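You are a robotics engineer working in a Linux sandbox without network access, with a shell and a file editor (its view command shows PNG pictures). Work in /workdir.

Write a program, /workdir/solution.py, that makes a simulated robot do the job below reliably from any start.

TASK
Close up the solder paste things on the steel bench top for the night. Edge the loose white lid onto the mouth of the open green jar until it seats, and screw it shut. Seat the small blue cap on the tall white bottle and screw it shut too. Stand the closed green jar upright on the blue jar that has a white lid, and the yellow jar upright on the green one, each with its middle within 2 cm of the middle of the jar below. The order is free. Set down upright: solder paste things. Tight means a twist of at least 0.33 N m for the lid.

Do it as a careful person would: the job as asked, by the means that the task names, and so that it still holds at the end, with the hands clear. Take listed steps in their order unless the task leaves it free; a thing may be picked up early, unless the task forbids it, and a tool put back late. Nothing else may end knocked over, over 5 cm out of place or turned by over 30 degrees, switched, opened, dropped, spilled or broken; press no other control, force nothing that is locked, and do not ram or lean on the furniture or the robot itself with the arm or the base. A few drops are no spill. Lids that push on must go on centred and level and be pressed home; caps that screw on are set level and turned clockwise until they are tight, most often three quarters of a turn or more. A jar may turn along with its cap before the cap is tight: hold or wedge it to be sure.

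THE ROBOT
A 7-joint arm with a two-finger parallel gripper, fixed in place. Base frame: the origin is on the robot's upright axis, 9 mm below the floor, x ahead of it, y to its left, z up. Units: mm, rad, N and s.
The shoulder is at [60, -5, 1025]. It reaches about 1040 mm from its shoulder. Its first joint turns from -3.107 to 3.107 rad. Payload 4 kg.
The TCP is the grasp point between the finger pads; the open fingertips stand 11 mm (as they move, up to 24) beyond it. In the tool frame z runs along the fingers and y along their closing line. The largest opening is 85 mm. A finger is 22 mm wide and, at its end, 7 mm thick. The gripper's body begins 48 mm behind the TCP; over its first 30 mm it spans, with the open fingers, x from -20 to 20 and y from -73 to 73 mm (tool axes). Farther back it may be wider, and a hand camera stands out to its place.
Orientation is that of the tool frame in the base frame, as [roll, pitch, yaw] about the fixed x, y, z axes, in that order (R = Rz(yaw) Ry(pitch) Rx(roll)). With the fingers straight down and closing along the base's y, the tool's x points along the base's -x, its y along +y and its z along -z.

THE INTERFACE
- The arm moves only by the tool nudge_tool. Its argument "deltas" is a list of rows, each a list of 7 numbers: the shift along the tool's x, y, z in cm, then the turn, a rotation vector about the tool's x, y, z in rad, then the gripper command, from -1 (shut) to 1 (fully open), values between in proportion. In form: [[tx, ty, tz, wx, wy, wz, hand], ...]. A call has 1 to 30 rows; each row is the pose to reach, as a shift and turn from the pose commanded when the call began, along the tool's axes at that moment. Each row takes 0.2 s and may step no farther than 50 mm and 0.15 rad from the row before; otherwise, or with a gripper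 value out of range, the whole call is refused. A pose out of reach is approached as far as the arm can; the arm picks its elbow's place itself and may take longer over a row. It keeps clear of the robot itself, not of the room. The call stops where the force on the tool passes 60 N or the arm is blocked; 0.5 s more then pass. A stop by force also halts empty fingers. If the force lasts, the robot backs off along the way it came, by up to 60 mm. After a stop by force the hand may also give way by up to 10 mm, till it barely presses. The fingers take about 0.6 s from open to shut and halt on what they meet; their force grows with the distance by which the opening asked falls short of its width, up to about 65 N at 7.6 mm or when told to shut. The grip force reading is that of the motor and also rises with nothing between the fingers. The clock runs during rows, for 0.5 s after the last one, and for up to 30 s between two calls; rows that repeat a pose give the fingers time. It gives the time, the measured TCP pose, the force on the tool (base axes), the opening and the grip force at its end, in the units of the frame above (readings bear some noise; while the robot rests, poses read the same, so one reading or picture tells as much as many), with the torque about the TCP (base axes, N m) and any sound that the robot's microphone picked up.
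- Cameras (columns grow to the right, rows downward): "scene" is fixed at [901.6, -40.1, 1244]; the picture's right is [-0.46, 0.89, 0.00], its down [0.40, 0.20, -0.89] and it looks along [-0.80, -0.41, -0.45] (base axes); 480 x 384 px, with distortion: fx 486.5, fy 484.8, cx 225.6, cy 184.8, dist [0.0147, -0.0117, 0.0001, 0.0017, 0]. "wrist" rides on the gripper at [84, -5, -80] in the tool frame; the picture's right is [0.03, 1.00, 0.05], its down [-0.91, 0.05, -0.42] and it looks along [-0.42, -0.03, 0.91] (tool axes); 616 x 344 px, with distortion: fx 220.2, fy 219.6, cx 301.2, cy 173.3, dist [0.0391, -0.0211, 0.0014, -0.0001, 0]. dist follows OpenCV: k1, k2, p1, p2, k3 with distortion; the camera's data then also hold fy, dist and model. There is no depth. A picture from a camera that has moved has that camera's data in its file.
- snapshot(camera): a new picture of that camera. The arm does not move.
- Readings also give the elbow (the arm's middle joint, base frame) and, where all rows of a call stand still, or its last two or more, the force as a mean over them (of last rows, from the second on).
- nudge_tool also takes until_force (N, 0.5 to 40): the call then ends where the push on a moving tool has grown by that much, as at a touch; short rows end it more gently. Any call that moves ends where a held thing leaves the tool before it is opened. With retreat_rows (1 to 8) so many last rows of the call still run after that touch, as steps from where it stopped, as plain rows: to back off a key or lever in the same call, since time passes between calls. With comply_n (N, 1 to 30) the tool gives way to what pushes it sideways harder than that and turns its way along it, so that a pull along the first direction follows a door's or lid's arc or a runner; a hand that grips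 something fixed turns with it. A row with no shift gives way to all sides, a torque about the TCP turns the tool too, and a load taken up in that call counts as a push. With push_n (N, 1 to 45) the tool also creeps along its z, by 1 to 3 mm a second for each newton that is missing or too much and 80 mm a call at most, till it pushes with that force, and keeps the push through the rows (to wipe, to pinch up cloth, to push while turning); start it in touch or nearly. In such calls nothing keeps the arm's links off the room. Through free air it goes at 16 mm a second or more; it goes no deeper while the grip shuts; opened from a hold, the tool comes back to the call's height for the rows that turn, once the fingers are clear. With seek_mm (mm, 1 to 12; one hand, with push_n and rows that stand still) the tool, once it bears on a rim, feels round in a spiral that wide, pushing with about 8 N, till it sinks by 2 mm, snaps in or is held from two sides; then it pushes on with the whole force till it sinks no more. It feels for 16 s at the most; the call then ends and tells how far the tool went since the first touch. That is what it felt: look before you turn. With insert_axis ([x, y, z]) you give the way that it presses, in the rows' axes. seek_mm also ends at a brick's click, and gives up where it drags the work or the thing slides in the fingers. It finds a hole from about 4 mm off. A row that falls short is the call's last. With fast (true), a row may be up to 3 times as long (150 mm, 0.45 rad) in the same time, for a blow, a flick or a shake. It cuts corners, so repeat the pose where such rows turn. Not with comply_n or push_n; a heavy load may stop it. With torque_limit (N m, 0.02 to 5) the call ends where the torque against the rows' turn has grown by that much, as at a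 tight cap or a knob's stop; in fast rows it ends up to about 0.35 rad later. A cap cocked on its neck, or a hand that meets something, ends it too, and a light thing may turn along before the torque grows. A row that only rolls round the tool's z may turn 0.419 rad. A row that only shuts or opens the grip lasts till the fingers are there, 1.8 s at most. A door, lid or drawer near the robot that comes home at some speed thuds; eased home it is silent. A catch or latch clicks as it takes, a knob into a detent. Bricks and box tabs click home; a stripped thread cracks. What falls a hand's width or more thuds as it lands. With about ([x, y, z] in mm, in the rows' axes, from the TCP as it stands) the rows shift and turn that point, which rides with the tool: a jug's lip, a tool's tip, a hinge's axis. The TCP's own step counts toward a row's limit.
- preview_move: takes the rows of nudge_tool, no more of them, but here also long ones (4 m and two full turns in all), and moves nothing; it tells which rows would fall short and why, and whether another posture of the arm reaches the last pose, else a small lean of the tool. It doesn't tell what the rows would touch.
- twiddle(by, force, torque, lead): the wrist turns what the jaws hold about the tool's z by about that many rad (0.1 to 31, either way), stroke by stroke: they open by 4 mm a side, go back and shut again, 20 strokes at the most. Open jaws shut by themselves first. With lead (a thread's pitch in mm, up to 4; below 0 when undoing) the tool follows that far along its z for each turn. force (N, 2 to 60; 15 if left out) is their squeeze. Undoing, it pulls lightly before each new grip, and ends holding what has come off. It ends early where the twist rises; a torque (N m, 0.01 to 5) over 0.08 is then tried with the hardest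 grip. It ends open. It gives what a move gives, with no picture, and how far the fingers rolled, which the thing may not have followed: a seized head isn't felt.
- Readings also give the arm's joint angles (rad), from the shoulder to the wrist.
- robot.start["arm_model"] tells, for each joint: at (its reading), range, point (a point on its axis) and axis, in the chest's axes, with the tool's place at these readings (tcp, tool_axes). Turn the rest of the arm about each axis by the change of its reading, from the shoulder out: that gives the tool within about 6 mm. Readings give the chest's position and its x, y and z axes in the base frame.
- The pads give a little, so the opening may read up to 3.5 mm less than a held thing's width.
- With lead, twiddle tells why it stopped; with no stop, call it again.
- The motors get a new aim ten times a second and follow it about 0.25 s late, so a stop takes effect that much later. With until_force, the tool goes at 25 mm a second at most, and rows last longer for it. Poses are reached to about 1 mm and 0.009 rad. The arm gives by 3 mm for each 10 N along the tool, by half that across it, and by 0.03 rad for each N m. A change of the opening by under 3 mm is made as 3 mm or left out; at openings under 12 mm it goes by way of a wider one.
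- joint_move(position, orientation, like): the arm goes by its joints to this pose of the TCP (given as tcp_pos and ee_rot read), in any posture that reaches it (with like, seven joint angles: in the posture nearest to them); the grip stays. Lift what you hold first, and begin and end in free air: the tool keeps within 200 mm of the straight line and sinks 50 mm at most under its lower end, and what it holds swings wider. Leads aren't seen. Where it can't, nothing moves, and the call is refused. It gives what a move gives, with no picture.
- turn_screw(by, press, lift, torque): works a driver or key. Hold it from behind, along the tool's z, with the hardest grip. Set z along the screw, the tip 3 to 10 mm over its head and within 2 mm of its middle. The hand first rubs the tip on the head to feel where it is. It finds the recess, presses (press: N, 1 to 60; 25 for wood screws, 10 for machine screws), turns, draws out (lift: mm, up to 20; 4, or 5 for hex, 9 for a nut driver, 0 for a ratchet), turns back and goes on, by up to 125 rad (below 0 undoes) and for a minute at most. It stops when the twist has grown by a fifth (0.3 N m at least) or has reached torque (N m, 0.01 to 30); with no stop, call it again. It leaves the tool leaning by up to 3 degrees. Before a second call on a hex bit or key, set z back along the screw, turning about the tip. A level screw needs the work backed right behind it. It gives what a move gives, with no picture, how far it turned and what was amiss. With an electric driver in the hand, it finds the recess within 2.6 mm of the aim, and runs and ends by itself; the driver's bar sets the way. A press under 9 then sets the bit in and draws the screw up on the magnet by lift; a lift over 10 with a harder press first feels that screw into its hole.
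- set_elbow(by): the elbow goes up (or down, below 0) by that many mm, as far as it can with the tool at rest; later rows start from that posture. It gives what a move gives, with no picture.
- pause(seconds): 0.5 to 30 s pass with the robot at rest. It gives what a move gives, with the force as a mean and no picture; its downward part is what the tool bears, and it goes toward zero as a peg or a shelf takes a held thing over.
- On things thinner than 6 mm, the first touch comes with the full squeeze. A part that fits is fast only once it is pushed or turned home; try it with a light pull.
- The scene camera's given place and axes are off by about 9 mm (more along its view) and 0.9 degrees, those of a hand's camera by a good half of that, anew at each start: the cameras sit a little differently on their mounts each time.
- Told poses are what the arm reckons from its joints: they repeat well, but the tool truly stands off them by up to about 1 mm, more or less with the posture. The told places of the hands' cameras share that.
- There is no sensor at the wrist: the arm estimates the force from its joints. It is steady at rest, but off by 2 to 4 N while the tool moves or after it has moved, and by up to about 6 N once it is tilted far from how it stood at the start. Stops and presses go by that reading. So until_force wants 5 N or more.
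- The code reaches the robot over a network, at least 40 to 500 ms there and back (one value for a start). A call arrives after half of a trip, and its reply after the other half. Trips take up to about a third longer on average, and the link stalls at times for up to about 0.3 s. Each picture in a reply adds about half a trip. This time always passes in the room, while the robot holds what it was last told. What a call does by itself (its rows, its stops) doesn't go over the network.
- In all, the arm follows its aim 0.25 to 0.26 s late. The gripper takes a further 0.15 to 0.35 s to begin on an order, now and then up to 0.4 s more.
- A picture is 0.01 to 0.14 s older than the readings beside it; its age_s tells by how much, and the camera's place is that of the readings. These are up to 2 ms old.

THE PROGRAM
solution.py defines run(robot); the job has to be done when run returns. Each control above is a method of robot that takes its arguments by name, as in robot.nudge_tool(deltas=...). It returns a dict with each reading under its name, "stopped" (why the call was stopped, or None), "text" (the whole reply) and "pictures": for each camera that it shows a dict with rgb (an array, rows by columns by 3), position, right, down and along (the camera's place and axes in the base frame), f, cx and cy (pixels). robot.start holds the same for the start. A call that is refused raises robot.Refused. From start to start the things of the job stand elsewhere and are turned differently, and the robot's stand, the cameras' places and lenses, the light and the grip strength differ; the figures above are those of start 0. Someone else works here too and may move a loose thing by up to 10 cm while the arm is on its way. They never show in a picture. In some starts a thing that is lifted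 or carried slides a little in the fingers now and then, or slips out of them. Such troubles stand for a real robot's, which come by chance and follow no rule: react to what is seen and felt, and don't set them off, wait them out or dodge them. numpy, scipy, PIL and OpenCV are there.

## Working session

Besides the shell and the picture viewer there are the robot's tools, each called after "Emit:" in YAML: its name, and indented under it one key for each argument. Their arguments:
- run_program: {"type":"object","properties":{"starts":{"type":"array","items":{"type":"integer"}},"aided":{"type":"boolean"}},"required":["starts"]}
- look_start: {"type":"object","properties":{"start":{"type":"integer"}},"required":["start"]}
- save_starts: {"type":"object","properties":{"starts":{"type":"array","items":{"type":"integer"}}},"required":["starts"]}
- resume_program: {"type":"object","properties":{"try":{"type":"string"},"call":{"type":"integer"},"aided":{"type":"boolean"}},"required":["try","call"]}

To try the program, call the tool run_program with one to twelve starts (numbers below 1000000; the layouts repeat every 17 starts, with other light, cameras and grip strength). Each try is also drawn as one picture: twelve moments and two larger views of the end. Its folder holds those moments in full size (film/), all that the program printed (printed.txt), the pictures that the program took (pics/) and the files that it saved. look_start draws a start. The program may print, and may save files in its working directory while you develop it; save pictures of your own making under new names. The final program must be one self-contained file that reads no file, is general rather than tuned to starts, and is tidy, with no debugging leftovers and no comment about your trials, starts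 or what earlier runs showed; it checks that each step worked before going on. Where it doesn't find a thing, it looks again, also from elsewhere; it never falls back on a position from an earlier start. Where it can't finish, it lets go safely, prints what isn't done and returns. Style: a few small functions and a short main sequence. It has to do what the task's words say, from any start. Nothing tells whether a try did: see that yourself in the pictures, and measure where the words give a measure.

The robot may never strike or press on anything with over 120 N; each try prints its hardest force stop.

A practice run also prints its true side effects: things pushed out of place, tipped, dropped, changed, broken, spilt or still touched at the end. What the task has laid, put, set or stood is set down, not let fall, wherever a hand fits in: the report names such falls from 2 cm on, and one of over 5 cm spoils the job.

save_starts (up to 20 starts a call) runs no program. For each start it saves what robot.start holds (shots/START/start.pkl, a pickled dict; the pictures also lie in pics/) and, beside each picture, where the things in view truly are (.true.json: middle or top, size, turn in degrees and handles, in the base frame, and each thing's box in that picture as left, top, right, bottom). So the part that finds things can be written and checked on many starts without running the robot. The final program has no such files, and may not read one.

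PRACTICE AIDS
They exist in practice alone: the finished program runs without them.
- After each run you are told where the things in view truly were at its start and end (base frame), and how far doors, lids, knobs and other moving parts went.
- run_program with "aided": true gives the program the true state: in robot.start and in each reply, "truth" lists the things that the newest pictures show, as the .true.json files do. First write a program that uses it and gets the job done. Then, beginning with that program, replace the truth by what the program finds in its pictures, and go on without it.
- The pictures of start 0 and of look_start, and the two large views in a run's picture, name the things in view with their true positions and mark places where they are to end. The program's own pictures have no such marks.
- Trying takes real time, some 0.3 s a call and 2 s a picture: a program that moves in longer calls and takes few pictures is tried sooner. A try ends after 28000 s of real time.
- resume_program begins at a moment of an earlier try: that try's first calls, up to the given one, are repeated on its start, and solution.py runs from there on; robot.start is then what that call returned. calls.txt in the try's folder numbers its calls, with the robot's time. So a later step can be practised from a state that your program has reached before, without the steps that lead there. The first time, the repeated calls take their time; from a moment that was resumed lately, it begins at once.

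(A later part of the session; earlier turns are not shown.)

Emit:
run_program:
  starts: [161,162,163,164,165,166,167,168,169,170,171,172]

```text
start 161: the program ran to its end; ended at 800 s after 409 calls; force stops 0; side effects: none; picture: runs/038_start161/film.png
truly, at the start (base frame, mm): solder paste jar middle [274.0, -588.0, 775.0], turned -155.0 degrees; alcohol bottle middle [35.0, -526.0, 836.0], turned -20.0 degrees; solder paste jar middle [373.0, -522.0, 775.0], turned 151.0 degrees; solder paste jar middle [502.0, -526.0, 775.0], turned 3.0 degrees; lid middle [129.0, -461.0, 752.0], turned -3.0 degrees
truly, at the end (base frame, mm): solder paste jar middle [371.0, -519.0, 846.0], turned 124.0 degrees; alcohol bottle middle [33.0, -525.0, 836.0], turned -90.0 degrees; solder paste jar middle [373.0, -522.0, 775.0], turned 151.0 degrees; solder paste jar middle [370.0, -519.0, 916.0], turned -71.0 degrees; lid middle [370.0, -519.0, 946.0], turned -71.0 degrees; lid middle [371.0, -519.0, 876.0], turned -35.0 degrees; lid middle [373.0, -522.0, 805.0], turned 151.0 degrees; paste mixer power switch middle [461.0, -685.0, 785.0], turned to 0.0 degrees (shut 0.0, open 90.0); paste mixer time dial middle [367.0, -681.0, 785.0], turned to 0.0 degrees (shut 0.0, open 180.0); paste mixer lid middle [361.0, -817.0, 937.0], turned to -0.0 degrees (shut 0.0, open 85.0); paste mixer start button middle [273.0, -684.0, 790.0], slid to -0.0 (shut 0.0, open 4.0)
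truly, parts that move: viscometer spindle turns from 0 (shut) to 360 (open) degrees: 0 at the start, 0 to 0 on the way, 0 at the end; viscometer head slides from 0 (shut) to 52 (open) mm: 0 at the start, 0 to 0 on the way, 0 at the end; viscometer power switch turns from 0 (shut) to 90 (open) degrees: 0 at the start, 0 to 0 on the way, 0 at the end; paste mixer start button slides from 0 (shut) to 4 (open) mm: -0 at the start, -0 to -0 on the way, -0 at the end; paste mixer time dial turns from 0 (shut) to 180 (open) degrees: 0 at the start, 0 to 0 on the way, 0 at the end; paste mixer power switch turns from 0 (shut) to 90 (open) degrees: 0 at the start, 0 to 0 on the way, 0 at the end; paste mixer lid turns from 0 (shut) to 85 (open) degrees: -0 at the start, -0 to -0 on the way, -0 at the end; spatulas drawer slides from 0 (shut) to 340 (open) mm: 0 at the start, 0 to 0 on the way, 0 at the end
The cap is screwed on with about 0.49 N m.
Trouble: the open jar is not standing under the hand.
The lid is screwed on with about 0.52 N m.
The green jar stands on the blue jar, 0 mm off its middle.
The lid is tightened to about 0.52 N m.
The yellow jar stands on the green jar, 1 mm off its middle.

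start 162: the program ran to its end; ended at 571 s after 310 calls; force stops 0; side effects: none; picture: runs/038_start162/film.png
truly, at the start (base frame, mm): solder paste jar middle [357.0, -497.0, 881.0], turned -1.0 degrees; alcohol bottle middle [-2.0, -459.0, 950.0], turned 172.0 degrees; solder paste jar middle [426.0, -368.0, 881.0], turned -177.0 degrees; solder paste jar middle [556.0, -374.0, 881.0], turned -6.0 degrees; lid middle [162.0, -375.0, 855.0], turned 19.0 degrees; lid middle [426.0, -368.0, 915.0], turned -177.0 degrees; lid middle [217.0, -513.0, 851.0], turned 48.0 degrees; viscometer spindle middle [120.0, -750.0, 1104.0], turned to 0.0 degrees (shut 0.0, open 360.0); viscometer power switch middle [110.0, -651.0, 892.0], turned to 0.0 degrees (shut 0.0, open 90.0); paste mixer start button middle [441.0, -571.0, 898.0], slid to -0.0 (shut 0.0, open 4.0)
truly, at the end (base frame, mm): solder paste jar middle [426.0, -369.0, 961.0], turned -88.0 degrees; alcohol bottle middle [-3.0, -458.0, 950.0], turned 151.0 degrees; solder paste jar middle [426.0, -368.0, 881.0], turned -177.0 degrees; solder paste jar middle [424.0, -368.0, 1041.0], turned -71.0 degrees; lid middle [424.0, -368.0, 1074.0], turned -71.0 degrees; lid middle [426.0, -369.0, 995.0], turned 158.0 degrees; lid middle [426.0, -368.0, 915.0], turned -177.0 degrees; paste mixer time dial middle [546.0, -552.0, 892.0], turned to 0.0 degrees (shut 0.0, open 180.0); paste mixer start button middle [441.0, -571.0, 898.0], slid to -0.0 (shut 0.0, open 4.0); paste mixer lid middle [562.0, -705.0, 1064.0], turned to -0.0 degrees (shut 0.0, open 85.0); paste mixer power switch middle [651.0, -541.0, 892.0], turned to 0.0 degrees (shut 0.0, open 90.0)
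truly, parts that move: viscometer spindle turns from 0 (shut) to 360 (open) degrees: 0 at the start, 0 to 0 on the way, 0 at the end; viscometer power switch turns from 0 (shut) to 90 (open) degrees: 0 at the start, 0 to 0 on the way, 0 at the end; paste mixer start button slides from 0 (shut) to 4 (open) mm: -0 at the start, -0 to -0 on the way, -0 at the end; viscometer head slides from 0 (shut) to 59 (open) mm: 0 at the start, 0 to 0 on the way, 0 at the end; paste mixer time dial turns from 0 (shut) to 180 (open) degrees: 0 at the start, 0 to 0 on the way, 0 at the end; paste mixer lid turns from 0 (shut) to 85 (open) degrees: -0 at the start, -0 to -0 on the way, -0 at the end; paste mixer power switch turns from 0 (shut) to 90 (open) degrees: 0 at the start, 0 to 0 on the way, 0 at the end; spatulas drawer slides from 0 (shut) to 384 (open) mm: 0 at the start, 0 to 0 on the way, 0 at the end
The cap is screwed on with about 0.67 N m.
The lid is screwed on with about 0.44 N m.
The green jar stands on the blue jar, 1 mm off its middle.
The lid is tightened to about 0.51 N m.
The yellow jar stands on the green jar, 2 mm off its middle.

start 163: the program ran to its end; ended at 674 s after 371 calls; force stops 0; side effects: none; picture: runs/038_start163/film.png
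truly, at the start (base frame, mm): solder paste jar middle [604.0, -138.0, 872.0], turned -76.0 degrees; alcohol bottle middle [297.0, -502.0, 939.0], turned -105.0 degrees; solder paste jar middle [661.0, -2.0, 872.0], turned -151.0 degrees; solder paste jar middle [748.0, 63.0, 872.0], turned 24.0 degrees; lid middle [661.0, -2.0, 905.0], turned -151.0 degrees; lid middle [432.0, -173.0, 846.0], turned -4.0 degrees
truly, at the end (base frame, mm): solder paste jar middle [662.0, -3.0, 950.0], turned -159.0 degrees; alcohol bottle middle [294.0, -503.0, 939.0], turned -129.0 degrees; solder paste jar middle [661.0, -2.0, 872.0], turned -151.0 degrees; solder paste jar middle [662.0, -3.0, 1028.0], turned 76.0 degrees; lid middle [662.0, -3.0, 1061.0], turned 76.0 degrees; lid middle [662.0, -3.0, 983.0], turned 115.0 degrees; lid middle [661.0, -2.0, 905.0], turned -151.0 degrees; paste mixer time dial middle [773.0, -148.0, 882.0], turned to 0.0 degrees (shut 0.0, open 180.0); paste mixer start button middle [703.0, -225.0, 888.0], slid to -0.0 (shut 0.0, open 4.0); paste mixer lid middle [877.0, -257.0, 1051.0], turned to -0.0 degrees (shut 0.0, open 85.0); paste mixer power switch middle [847.0, -77.0, 882.0], turned to 0.0 degrees (shut 0.0, open 90.0)
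truly, parts that move: paste mixer time dial turns from 0 (shut) to 180 (open) degrees: 0 at the start, 0 to 0 on the way, 0 at the end; paste mixer start button slides from 0 (shut) to 4 (open) mm: -0 at the start, -0 to -0 on the way, -0 at the end; paste mixer lid turns from 0 (shut) to 85 (open) degrees: -0 at the start, -0 to -0 on the way, -0 at the end; paste mixer power switch turns from 0 (shut) to 90 (open) degrees: 0 at the start, 0 to 0 on the way, 0 at the end; viscometer spindle turns from 0 (shut) to 360 (open) degrees: 0 at the start, 0 to 0 on the way, 0 at the end; viscometer power switch turns from 0 (shut) to 90 (open) degrees: 0 at the start, 0 to 0 on the way, 0 at the end; viscometer head slides from 0 (shut) to 58 (open) mm: 0 at the start, 0 to 0 on the way, 0 at the end; spatulas drawer slides from 0 (shut) to 376 (open) mm: 0 at the start, 0 to 0 on the way, 0 at the end
The cap is screwed on with about 0.56 N m.
The lid is screwed on with about 0.45 N m.
Trouble: the green jar is not in the fingers.
The green jar stands on the blue jar, 2 mm off its middle.
The lid is tightened to about 0.45 N m.
The yellow jar stands on the green jar, 1 mm off its middle.

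start 164: the program ran to its end; ended at 596 s after 313 calls; force stops 0; side effects: none; picture: runs/038_start164/film.png
truly, at the start (base frame, mm): solder paste jar middle [717.0, -277.0, 868.0], turned -149.0 degrees; alcohol bottle middle [350.0, -417.0, 935.0], turned 40.0 degrees; solder paste jar middle [653.0, 13.0, 868.0], turned -130.0 degrees; solder paste jar middle [756.0, 128.0, 868.0], turned 60.0 degrees; lid middle [653.0, 13.0, 901.0], turned -130.0 degrees; lid middle [463.0, -178.0, 842.0], turned 23.0 degrees
truly, at the end (base frame, mm): solder paste jar middle [655.0, 13.0, 946.0], turned -146.0 degrees; alcohol bottle middle [349.0, -417.0, 935.0], turned -1.0 degrees; solder paste jar middle [653.0, 13.0, 868.0], turned -130.0 degrees; solder paste jar middle [655.0, 13.0, 1025.0], turned 51.0 degrees; lid middle [655.0, 13.0, 1058.0], turned 51.0 degrees; lid middle [655.0, 13.0, 979.0], turned 143.0 degrees; lid middle [653.0, 13.0, 901.0], turned -130.0 degrees; paste mixer start button middle [757.0, -112.0, 884.0], slid to -0.0 (shut 0.0, open 4.0); paste mixer lid middle [935.0, -119.0, 1048.0], turned to -0.0 degrees (shut 0.0, open 85.0); paste mixer time dial middle [816.0, -26.0, 878.0], turned to 0.0 degrees (shut 0.0, open 180.0); paste mixer power switch middle [880.0, 56.0, 878.0], turned to 0.0 degrees (shut 0.0, open 90.0); viscometer spindle middle [664.0, -462.0, 1087.0], turned to 0.0 degrees (shut 0.0, open 360.0); viscometer power switch middle [588.0, -402.0, 878.0], turned to 0.0 degrees (shut 0.0, open 90.0); viscometer head middle [703.0, -496.0, 1187.0], slid to 0.0 (shut 0.0, open 58.0)
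truly, parts that move: paste mixer start button slides from 0 (shut) to 4 (open) mm: -0 at the start, -0 to -0 on the way, -0 at the end; paste mixer time dial turns from 0 (shut) to 180 (open) degrees: 0 at the start, 0 to 0 on the way, 0 at the end; viscometer spindle turns from 0 (shut) to 360 (open) degrees: 0 at the start, 0 to 0 on the way, 0 at the end; paste mixer lid turns from 0 (shut) to 85 (open) degrees: -0 at the start, -0 to -0 on the way, -0 at the end; viscometer power switch turns from 0 (shut) to 90 (open) degrees: 0 at the start, 0 to 0 on the way, 0 at the end; viscometer head slides from 0 (shut) to 58 (open) mm: 0 at the start, 0 to 0 on the way, 0 at the end; spatulas drawer slides from 0 (shut) to 378 (open) mm: 0 at the start, 0 to 0 on the way, 0 at the end; paste mixer power switch turns from 0 (shut) to 90 (open) degrees: 0 at the start, 0 to 0 on the way, 0 at the end
The cap is screwed on with about 0.55 N m.
The lid is screwed on with about 0.56 N m.
The green jar stands on the blue jar, 1 mm off its middle.
The yellow jar stands on the green jar, 1 mm off its middle.

start 165: the program ran to its end; ended at 685 s after 362 calls; force stops 0; side effects: none; picture: runs/038_start165/film.png
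truly, at the start (base frame, mm): solder paste jar middle [488.0, -274.0, 868.0], turned -116.0 degrees; alcohol bottle middle [318.0, -435.0, 936.0], turned 154.0 degrees; solder paste jar middle [572.0, -145.0, 868.0], turned -146.0 degrees; solder paste jar middle [676.0, -57.0, 868.0], turned 22.0 degrees; lid middle [572.0, -145.0, 901.0], turned -146.0 degrees; lid middle [676.0, -57.0, 901.0], turned 22.0 degrees; lid middle [325.0, -301.0, 841.0], turned -6.0 degrees
truly, at the end (base frame, mm): solder paste jar middle [572.0, -144.0, 946.0], turned -126.0 degrees; alcohol bottle middle [319.0, -435.0, 936.0], turned 110.0 degrees; solder paste jar middle [572.0, -145.0, 868.0], turned -146.0 degrees; solder paste jar middle [572.0, -144.0, 1025.0], turned -57.0 degrees; lid middle [572.0, -144.0, 1059.0], turned -57.0 degrees; lid middle [572.0, -144.0, 980.0], turned 85.0 degrees; lid middle [572.0, -145.0, 901.0], turned -146.0 degrees; paste mixer time dial middle [764.0, -214.0, 878.0], turned to 0.0 degrees (shut 0.0, open 180.0); paste mixer start button middle [689.0, -287.0, 884.0], slid to -0.0 (shut 0.0, open 4.0); paste mixer lid middle [862.0, -330.0, 1049.0], turned to -0.0 degrees (shut 0.0, open 85.0); paste mixer power switch middle [844.0, -147.0, 878.0], turned to 0.0 degrees (shut 0.0, open 90.0)
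truly, parts that move: paste mixer start button slides from 0 (shut) to 4 (open) mm: -0 at the start, -0 to -0 on the way, -0 at the end; paste mixer time dial turns from 0 (shut) to 180 (open) degrees: 0 at the start, 0 to 0 on the way, 0 at the end; paste mixer power switch turns from 0 (shut) to 90 (open) degrees: 0 at the start, 0 to 0 on the way, 0 at the end; paste mixer lid turns from 0 (shut) to 85 (open) degrees: -0 at the start, -0 to -0 on the way, -0 at the end; viscometer spindle turns from 0 (shut) to 360 (open) degrees: 0 at the start, 0 to 0 on the way, 0 at the end; viscometer power switch turns from 0 (shut) to 90 (open) degrees: 0 at the start, 0 to 0 on the way, 0 at the end; viscometer head slides from 0 (shut) to 59 (open) mm: 0 at the start, 0 to 0 on the way, 0 at the end; spatulas drawer slides from 0 (shut) to 380 (open) mm: 0 at the start, 0 to 0 on the way, 0 at the end
The cap is screwed on with about 0.55 N m.
Trouble: the open jar is not standing where it was.
The lid is screwed on with about 0.61 N m.
The green jar stands on the blue jar, 1 mm off its middle.
The yellow jar stands on the green jar, 0 mm off its middle.

start 166: the program ran to its end; ended at 493 s after 277 calls; force stops 0; side effects: none; picture: runs/038_start166/film.png
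truly, at the start (base frame, mm): solder paste jar middle [293.0, -652.0, 892.0], turned -13.0 degrees; alcohol bottle middle [25.0, -599.0, 961.0], turned 17.0 degrees; solder paste jar middle [381.0, -378.0, 892.0], turned 176.0 degrees; solder paste jar middle [522.0, -385.0, 892.0], turned -11.0 degrees; lid middle [381.0, -378.0, 926.0], turned 176.0 degrees; lid middle [522.0, -385.0, 926.0], turned -11.0 degrees
truly, at the end (base frame, mm): solder paste jar middle [382.0, -378.0, 972.0], turned -23.0 degrees; alcohol bottle middle [24.0, -598.0, 961.0], turned -17.0 degrees; solder paste jar middle [381.0, -378.0, 892.0], turned 176.0 degrees; solder paste jar middle [381.0, -378.0, 1053.0], turned -71.0 degrees; lid middle [381.0, -378.0, 1087.0], turned -71.0 degrees; lid middle [382.0, -378.0, 1006.0], turned -118.0 degrees; lid middle [381.0, -378.0, 926.0], turned 176.0 degrees; paste mixer time dial middle [511.0, -559.0, 902.0], turned to 0.0 degrees (shut 0.0, open 180.0); paste mixer start button middle [406.0, -577.0, 909.0], slid to -0.0 (shut 0.0, open 4.0); paste mixer lid middle [527.0, -713.0, 1077.0], turned to -0.0 degrees (shut 0.0, open 85.0); paste mixer power switch middle [618.0, -548.0, 902.0], turned to 0.0 degrees (shut 0.0, open 90.0)
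truly, parts that move: paste mixer start button slides from 0 (shut) to 4 (open) mm: -0 at the start, -0 to -0 on the way, -0 at the end; paste mixer time dial turns from 0 (shut) to 180 (open) degrees: 0 at the start, 0 to 0 on the way, 0 at the end; paste mixer lid turns from 0 (shut) to 85 (open) degrees: -0 at the start, -0 to -0 on the way, -0 at the end; viscometer spindle turns from 0 (shut) to 360 (open) degrees: 0 at the start, 0 to 0 on the way, 0 at the end; viscometer head slides from 0 (shut) to 60 (open) mm: 0 at the start, 0 to 0 on the way, 0 at the end; viscometer power switch turns from 0 (shut) to 90 (open) degrees: 0 at the start, 0 to 0 on the way, 0 at the end; spatulas drawer slides from 0 (shut) to 388 (open) mm: 0 at the start, 0 to 0 on the way, 0 at the end; paste mixer power switch turns from 0 (shut) to 90 (open) degrees: 0 at the start, 0 to 0 on the way, 0 at the end
The cap is screwed on with about 0.68 N m.
The lid is screwed on with about 0.60 N m.
The green jar stands on the blue jar, 0 mm off its middle.
The yellow jar stands on the green jar, 0 mm off its middle.

start 167: the program ran to its end; ended at 829 s after 453 calls; force stops 0; side effects: none; picture: runs/038_start167/film.png
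truly, at the start (base frame, mm): solder paste jar middle [585.0, -272.0, 885.0], turned -3.0 degrees; alcohol bottle middle [268.0, -355.0, 955.0], turned 32.0 degrees; solder paste jar middle [565.0, -99.0, 885.0], turned -143.0 degrees; solder paste jar middle [666.0, -1.0, 885.0], turned 28.0 degrees; lid middle [565.0, -99.0, 920.0], turned -143.0 degrees; lid middle [666.0, -1.0, 920.0], turned 28.0 degrees; lid middle [337.0, -256.0, 859.0], turned 2.0 degrees
truly, at the end (base frame, mm): solder paste jar middle [565.0, -99.0, 966.0], turned 160.0 degrees; alcohol bottle middle [264.0, -355.0, 955.0], turned 151.0 degrees; solder paste jar middle [565.0, -99.0, 885.0], turned -143.0 degrees; solder paste jar middle [566.0, -98.0, 1047.0], turned 14.0 degrees; lid middle [566.0, -98.0, 1081.0], turned 14.0 degrees; lid middle [565.0, -98.0, 1000.0], turned 97.0 degrees; lid middle [565.0, -99.0, 919.0], turned -143.0 degrees; paste mixer start button middle [726.0, -213.0, 902.0], slid to -0.0 (shut 0.0, open 4.0); paste mixer lid middle [906.0, -237.0, 1071.0], turned to -0.0 degrees (shut 0.0, open 85.0); paste mixer time dial middle [794.0, -130.0, 896.0], turned to 0.0 degrees (shut 0.0, open 180.0); viscometer spindle middle [596.0, -562.0, 1111.0], turned to 0.0 degrees (shut 0.0, open 360.0); lid middle [264.0, -355.0, 1055.0], turned -19.0 degrees; paste mixer power switch middle [868.0, -53.0, 896.0], turned to 0.0 degrees (shut 0.0, open 90.0); viscometer power switch middle [523.0, -493.0, 896.0], turned to 0.0 degrees (shut 0.0, open 90.0); viscometer head middle [632.0, -600.0, 1213.0], slid to 0.0 (shut 0.0, open 60.0)
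truly, parts that move: paste mixer start button slides from 0 (shut) to 4 (open) mm: -0 at the start, -0 to -0 on the way, -0 at the end; paste mixer time dial turns from 0 (shut) to 180 (open) degrees: 0 at the start, 0 to 0 on the way, 0 at the end; viscometer spindle turns from 0 (shut) to 360 (open) degrees: 0 at the start, 0 to 0 on the way, 0 at the end; viscometer head slides from 0 (shut) to 60 (open) mm: 0 at the start, 0 to 0 on the way, 0 at the end; viscometer power switch turns from 0 (shut) to 90 (open) degrees: 0 at the start, 0 to 0 on the way, 0 at the end; spatulas drawer slides from 0 (shut) to 388 (open) mm: 0 at the start, 0 to 0 on the way, 0 at the end; paste mixer lid turns from 0 (shut) to 85 (open) degrees: -0 at the start, -0 to -0 on the way, -0 at the end; paste mixer power switch turns from 0 (shut) to 90 (open) degrees: 0 at the start, 0 to 0 on the way, 0 at the end
The cap is screwed on with about 0.45 N m.
The lid is screwed on with about 0.58 N m.
Trouble: the green jar is not in the fingers.
Trouble: the green jar is not standing where it was.
The green jar stands on the blue jar, 1 mm off its middle.
The yellow jar stands on the green jar, 1 mm off its middle.

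start 168: the program ran to its end; ended at 589 s after 346 calls; force stops 0; side effects: none; picture: runs/038_start168/film.png
truly, at the start (base frame, mm): solder paste jar middle [612.0, -218.0, 854.0], turned 2.0 degrees; alcohol bottle middle [410.0, -498.0, 921.0], turned 174.0 degrees; solder paste jar middle [522.0, -99.0, 854.0], turned -147.0 degrees; solder paste jar middle [626.0, 14.0, 854.0], turned 64.0 degrees; lid middle [522.0, -99.0, 887.0], turned -147.0 degrees; lid middle [626.0, 14.0, 887.0], turned 64.0 degrees; paste mixer start button middle [695.0, -173.0, 870.0], slid to -0.0 (shut 0.0, open 4.0); lid middle [303.0, -256.0, 828.0], turned 45.0 degrees; lid middle [454.0, -331.0, 824.0], turned 105.0 degrees; paste mixer time dial middle [756.0, -90.0, 864.0], turned to 0.0 degrees (shut 0.0, open 180.0)
truly, at the end (base frame, mm): solder paste jar middle [522.0, -99.0, 931.0], turned -130.0 degrees; alcohol bottle middle [411.0, -497.0, 921.0], turned 140.0 degrees; solder paste jar middle [522.0, -99.0, 854.0], turned -147.0 degrees; solder paste jar middle [523.0, -99.0, 1009.0], turned 51.0 degrees; lid middle [523.0, -99.0, 1042.0], turned 51.0 degrees; lid middle [522.0, -99.0, 964.0], turned 132.0 degrees; lid middle [522.0, -99.0, 887.0], turned -147.0 degrees; paste mixer start button middle [695.0, -173.0, 870.0], slid to -0.0 (shut 0.0, open 4.0); paste mixer lid middle [870.0, -187.0, 1032.0], turned to -0.0 degrees (shut 0.0, open 85.0); paste mixer time dial middle [756.0, -90.0, 864.0], turned to 0.0 degrees (shut 0.0, open 180.0); paste mixer power switch middle [823.0, -12.0, 864.0], turned to 0.0 degrees (shut 0.0, open 90.0)
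truly, parts that move: paste mixer start button slides from 0 (shut) to 4 (open) mm: -0 at the start, -0 to -0 on the way, -0 at the end; paste mixer time dial turns from 0 (shut) to 180 (open) degrees: 0 at the start, 0 to 0 on the way, 0 at the end; paste mixer power switch turns from 0 (shut) to 90 (open) degrees: 0 at the start, 0 to 0 on the way, 0 at the end; paste mixer lid turns from 0 (shut) to 85 (open) degrees: -0 at the start, -0 to -0 on the way, -0 at the end; viscometer spindle turns from 0 (shut) to 360 (open) degrees: 0 at the start, 0 to 0 on the way, 0 at the end; viscometer head slides from 0 (shut) to 58 (open) mm: 0 at the start, 0 to 0 on the way, 0 at the end; viscometer power switch turns from 0 (shut) to 90 (open) degrees: 0 at the start, 0 to 0 on the way, 0 at the end; spatulas drawer slides from 0 (shut) to 374 (open) mm: 0 at the start, 0 to 0 on the way, 0 at the end
The cap is screwed on with about 0.56 N m.
The lid is screwed on with about 0.44 N m.
The green jar stands on the blue jar, 0 mm off its middle.
The lid is tightened to about 0.44 N m.
The yellow jar stands on the green jar, 1 mm off its middle.

start 169: the program ran to its end; ended at 628 s after 281 calls; force stops 0; side effects: none; picture: runs/038_start169/film.png
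truly, at the start (base frame, mm): solder paste jar middle [558.0, -327.0, 801.0], turned 7.0 degrees; alcohol bottle middle [287.0, -500.0, 863.0], turned 14.0 degrees; solder paste jar middle [533.0, -173.0, 801.0], turned -139.0 degrees; solder paste jar middle [632.0, -118.0, 801.0], turned 47.0 degrees; lid middle [316.0, -318.0, 777.0], turned 68.0 degrees; lid middle [421.0, -377.0, 774.0], turned 64.0 degrees; viscometer spindle middle [497.0, -601.0, 1001.0], turned to 0.0 degrees (shut 0.0, open 360.0); lid middle [533.0, -173.0, 831.0], turned -139.0 degrees; viscometer power switch middle [440.0, -533.0, 810.0], turned to 0.0 degrees (shut 0.0, open 90.0)
truly, at the end (base frame, mm): solder paste jar middle [533.0, -174.0, 872.0], turned -3.0 degrees; alcohol bottle middle [286.0, -500.0, 863.0], turned -2.0 degrees; solder paste jar middle [533.0, -173.0, 801.0], turned -139.0 degrees; solder paste jar middle [533.0, -174.0, 944.0], turned -40.0 degrees; lid middle [533.0, -174.0, 974.0], turned -40.0 degrees; lid middle [533.0, -174.0, 903.0], turned -127.0 degrees; lid middle [533.0, -173.0, 831.0], turned -139.0 degrees; paste mixer lid middle [802.0, -346.0, 965.0], turned to -0.0 degrees (shut 0.0, open 85.0); paste mixer time dial middle [714.0, -241.0, 810.0], turned to -0.0 degrees (shut 0.0, open 180.0); paste mixer start button middle [645.0, -307.0, 816.0], slid to -0.0 (shut 0.0, open 4.0); paste mixer power switch middle [786.0, -180.0, 810.0], turned to 0.0 degrees (shut 0.0, open 90.0)
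truly, parts that move: viscometer spindle turns from 0 (shut) to 360 (open) degrees: 0 at the start, 0 to 0 on the way, 0 at the end; viscometer power switch turns from 0 (shut) to 90 (open) degrees: 0 at the start, 0 to 0 on the way, 0 at the end; viscometer head slides from 0 (shut) to 53 (open) mm: 0 at the start, 0 to 0 on the way, 0 at the end; paste mixer start button slides from 0 (shut) to 4 (open) mm: -0 at the start, -0 to -0 on the way, -0 at the end; paste mixer lid turns from 0 (shut) to 85 (open) degrees: -0 at the start, -0 to -0 on the way, -0 at the end; paste mixer time dial turns from 0 (shut) to 180 (open) degrees: -0 at the start, -0 to -0 on the way, -0 at the end; paste mixer power switch turns from 0 (shut) to 90 (open) degrees: 0 at the start, 0 to 0 on the way, 0 at the end; spatulas drawer slides from 0 (shut) to 344 (open) mm: 0 at the start, 0 to 0 on the way, 0 at the end
The cap is screwed on with about 0.58 N m.
The lid is screwed on with about 0.66 N m.
The green jar stands on the blue jar, 0 mm off its middle.
The yellow jar stands on the green jar, 1 mm off its middle.

start 170: the program ran to its end; ended at 580 s after 319 calls; force stops 0; side effects: none; picture: runs/038_start170/film.png
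truly, at the start (base frame, mm): solder paste jar middle [340.0, -525.0, 792.0], turned -172.0 degrees; alcohol bottle middle [17.0, -586.0, 853.0], turned 75.0 degrees; solder paste jar middle [429.0, -358.0, 792.0], turned 160.0 degrees; solder paste jar middle [542.0, -359.0, 792.0], turned -2.0 degrees; lid middle [429.0, -358.0, 822.0], turned 160.0 degrees; lid middle [174.0, -348.0, 768.0], turned 26.0 degrees
truly, at the end (base frame, mm): solder paste jar middle [431.0, -359.0, 862.0], turned 111.0 degrees; alcohol bottle middle [17.0, -587.0, 853.0], turned 46.0 degrees; solder paste jar middle [431.0, -360.0, 792.0], turned 139.0 degrees; solder paste jar middle [430.0, -358.0, 933.0], turned -74.0 degrees; lid middle [430.0, -358.0, 963.0], turned -74.0 degrees; lid middle [431.0, -359.0, 892.0], turned 80.0 degrees; lid middle [431.0, -360.0, 822.0], turned 139.0 degrees; paste mixer time dial middle [494.0, -578.0, 801.0], turned to -0.0 degrees (shut 0.0, open 180.0); paste mixer power switch middle [587.0, -570.0, 801.0], turned to 0.0 degrees (shut 0.0, open 90.0); paste mixer lid middle [506.0, -714.0, 954.0], turned to -0.0 degrees (shut 0.0, open 85.0); paste mixer start button middle [401.0, -593.0, 807.0], slid to -0.0 (shut 0.0, open 4.0)
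truly, parts that move: viscometer head slides from 0 (shut) to 52 (open) mm: 0 at the start, 0 to 0 on the way, 0 at the end; viscometer spindle turns from 0 (shut) to 360 (open) degrees: 0 at the start, 0 to 0 on the way, 0 at the end; viscometer power switch turns from 0 (shut) to 90 (open) degrees: 0 at the start, 0 to 0 on the way, 0 at the end; paste mixer start button slides from 0 (shut) to 4 (open) mm: -0 at the start, -0 to -0 on the way, -0 at the end; paste mixer time dial turns from 0 (shut) to 180 (open) degrees: -0 at the start, -0 to -0 on the way, -0 at the end; paste mixer power switch turns from 0 (shut) to 90 (open) degrees: 0 at the start, 0 to 0 on the way, 0 at the end; spatulas drawer slides from 0 (shut) to 340 (open) mm: 0 at the start, 0 to 0 on the way, 0 at the end; paste mixer lid turns from 0 (shut) to 85 (open) degrees: -0 at the start, -0 to -0 on the way, -0 at the end
The cap is screwed on with about 0.58 N m.
The lid is screwed on with about 0.53 N m.
The green jar stands on the blue jar, 0 mm off its middle.
The lid is tightened to about 0.53 N m.
The yellow jar stands on the green jar, 1 mm off its middle.

start 171: the program ran to its end; ended at 605 s after 358 calls; force stops 0; side effects: none; picture: runs/038_start171/film.png
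truly, at the start (base frame, mm): solder paste jar middle [520.0, -217.0, 801.0], turned -92.0 degrees; alcohol bottle middle [202.0, -328.0, 862.0], turned -114.0 degrees; solder paste jar middle [526.0, -71.0, 801.0], turned -138.0 degrees; solder paste jar middle [637.0, 4.0, 801.0], turned 63.0 degrees; lid middle [526.0, -71.0, 831.0], turned -138.0 degrees; lid middle [637.0, 4.0, 831.0], turned 63.0 degrees
truly, at the end (base frame, mm): solder paste jar middle [529.0, -72.0, 872.0], turned 17.0 degrees; alcohol bottle middle [200.0, -328.0, 862.0], turned -139.0 degrees; solder paste jar middle [527.0, -71.0, 801.0], turned -139.0 degrees; solder paste jar middle [530.0, -72.0, 944.0], turned 4.0 degrees; lid middle [530.0, -72.0, 975.0], turned 4.0 degrees; lid middle [529.0, -72.0, 903.0], turned 2.0 degrees; lid middle [527.0, -71.0, 831.0], turned -139.0 degrees; paste mixer lid middle [834.0, -206.0, 966.0], turned to -0.0 degrees (shut 0.0, open 85.0); paste mixer time dial middle [735.0, -110.0, 810.0], turned to 0.0 degrees (shut 0.0, open 180.0); paste mixer start button middle [673.0, -183.0, 816.0], slid to -0.0 (shut 0.0, open 4.0); paste mixer power switch middle [802.0, -42.0, 810.0], turned to 0.0 degrees (shut 0.0, open 90.0)
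truly, parts that move: paste mixer lid turns from 0 (shut) to 85 (open) degrees: -0 at the start, -0 to -0 on the way, -0 at the end; paste mixer start button slides from 0 (shut) to 4 (open) mm: -0 at the start, -0 to -0 on the way, -0 at the end; paste mixer time dial turns from 0 (shut) to 180 (open) degrees: 0 at the start, 0 to 0 on the way, 0 at the end; viscometer spindle turns from 0 (shut) to 360 (open) degrees: 0 at the start, 0 to 0 on the way, 0 at the end; viscometer head slides from 0 (shut) to 53 (open) mm: 0 at the start, 0 to 0 on the way, 0 at the end; viscometer power switch turns from 0 (shut) to 90 (open) degrees: 0 at the start, 0 to 0 on the way, 0 at the end; spatulas drawer slides from 0 (shut) to 346 (open) mm: 0 at the start, 0 to 0 on the way, 0 at the end; paste mixer power switch turns from 0 (shut) to 90 (open) degrees: 0 at the start, 0 to 0 on the way, 0 at the end
The cap is screwed on with about 0.59 N m.
The lid is screwed on with about 0.41 N m.
The green jar stands on the blue jar, 0 mm off its middle.
The lid is tightened to about 0.41 N m.
The yellow jar stands on the green jar, 1 mm off its middle.

start 172: the program ran to its end; ended at 734 s after 370 calls; force stops 0; side effects: none; picture: runs/038_start172/film.png
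truly, at the start (base frame, mm): solder paste jar middle [414.0, -301.0, 801.0], turned -125.0 degrees; alcohol bottle middle [428.0, -567.0, 864.0], turned 67.0 degrees; solder paste jar middle [585.0, -63.0, 801.0], turned -158.0 degrees; solder paste jar middle [670.0, 38.0, 801.0], turned 65.0 degrees; lid middle [585.0, -63.0, 832.0], turned -158.0 degrees; lid middle [388.0, -216.0, 777.0], turned 51.0 degrees; lid middle [509.0, -273.0, 773.0], turned 6.0 degrees; viscometer spindle middle [607.0, -505.0, 1006.0], turned to 0.0 degrees (shut 0.0, open 360.0); paste mixer start button middle [708.0, -183.0, 817.0], slid to -0.0 (shut 0.0, open 4.0); lid middle [670.0, 38.0, 832.0], turned 65.0 degrees; viscometer head middle [641.0, -538.0, 1098.0], slid to 0.0 (shut 0.0, open 54.0)
truly, at the end (base frame, mm): solder paste jar middle [587.0, -63.0, 874.0], turned 174.0 degrees; alcohol bottle middle [420.0, -428.0, 864.0], turned -63.0 degrees; solder paste jar middle [587.0, -63.0, 801.0], turned -179.0 degrees; solder paste jar middle [587.0, -63.0, 947.0], turned -10.0 degrees; lid middle [587.0, -63.0, 978.0], turned -10.0 degrees; lid middle [587.0, -63.0, 905.0], turned 98.0 degrees; lid middle [587.0, -63.0, 832.0], turned -179.0 degrees; paste mixer lid middle [872.0, -197.0, 969.0], turned to -0.0 degrees (shut 0.0, open 85.0); paste mixer time dial middle [766.0, -106.0, 811.0], turned to 0.0 degrees (shut 0.0, open 180.0); paste mixer start button middle [708.0, -183.0, 817.0], slid to -0.0 (shut 0.0, open 4.0); paste mixer power switch middle [829.0, -32.0, 811.0], turned to 0.0 degrees (shut 0.0, open 90.0)
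truly, parts that move: viscometer spindle turns from 0 (shut) to 360 (open) degrees: 0 at the start, 0 to 0 on the way, 0 at the end; paste mixer start button slides from 0 (shut) to 4 (open) mm: -0 at the start, -0 to -0 on the way, -0 at the end; viscometer head slides from 0 (shut) to 54 (open) mm: 0 at the start, 0 to 0 on the way, 0 at the end; paste mixer lid turns from 0 (shut) to 85 (open) degrees: -0 at the start, -0 to -0 on the way, -0 at the end; paste mixer time dial turns from 0 (shut) to 180 (open) degrees: 0 at the start, 0 to 0 on the way, 0 at the end; viscometer power switch turns from 0 (shut) to 90 (open) degrees: 0 at the start, 0 to 0 on the way, 0 at the end; paste mixer power switch turns from 0 (shut) to 90 (open) degrees: 0 at the start, 0 to 0 on the way, 0 at the end; spatulas drawer slides from 0 (shut) to 352 (open) mm: 0 at the start, 0 to 0 on the way, 0 at the end
The cap is screwed on with about 0.56 N m.
The lid is screwed on with about 0.44 N m.
The green jar stands on the blue jar, 0 mm off its middle.
The lid is tightened to about 0.44 N m.
The yellow jar stands on the green jar, 0 mm off its middle.
```

```bash
cd /workdir && cmp dev/sol_v8.py solution.py && echo same && wc -l solution.py && ls runs | tail -15 && ls runs/038_start161 runs/038_start161/film
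```

```text
same
975 solution.py
035_start159
036_start159
037_start159
038_start161
038_start162
038_start163
038_start164
038_start165
038_start166
038_start167
038_start168
038_start169
038_start170
038_start171
038_start172
runs/038_start161:
calls.txt
film
film.png
pics
printed.txt
solution.py

runs/038_start161/film:
00_0s.png
01_27s.png
02_50s.png
03_73s.png
04_160s.png
05_221s.png
06_260s.png
07_327s.png
08_407s.png
09_525s.png
10_651s.png
11_800s.png
```

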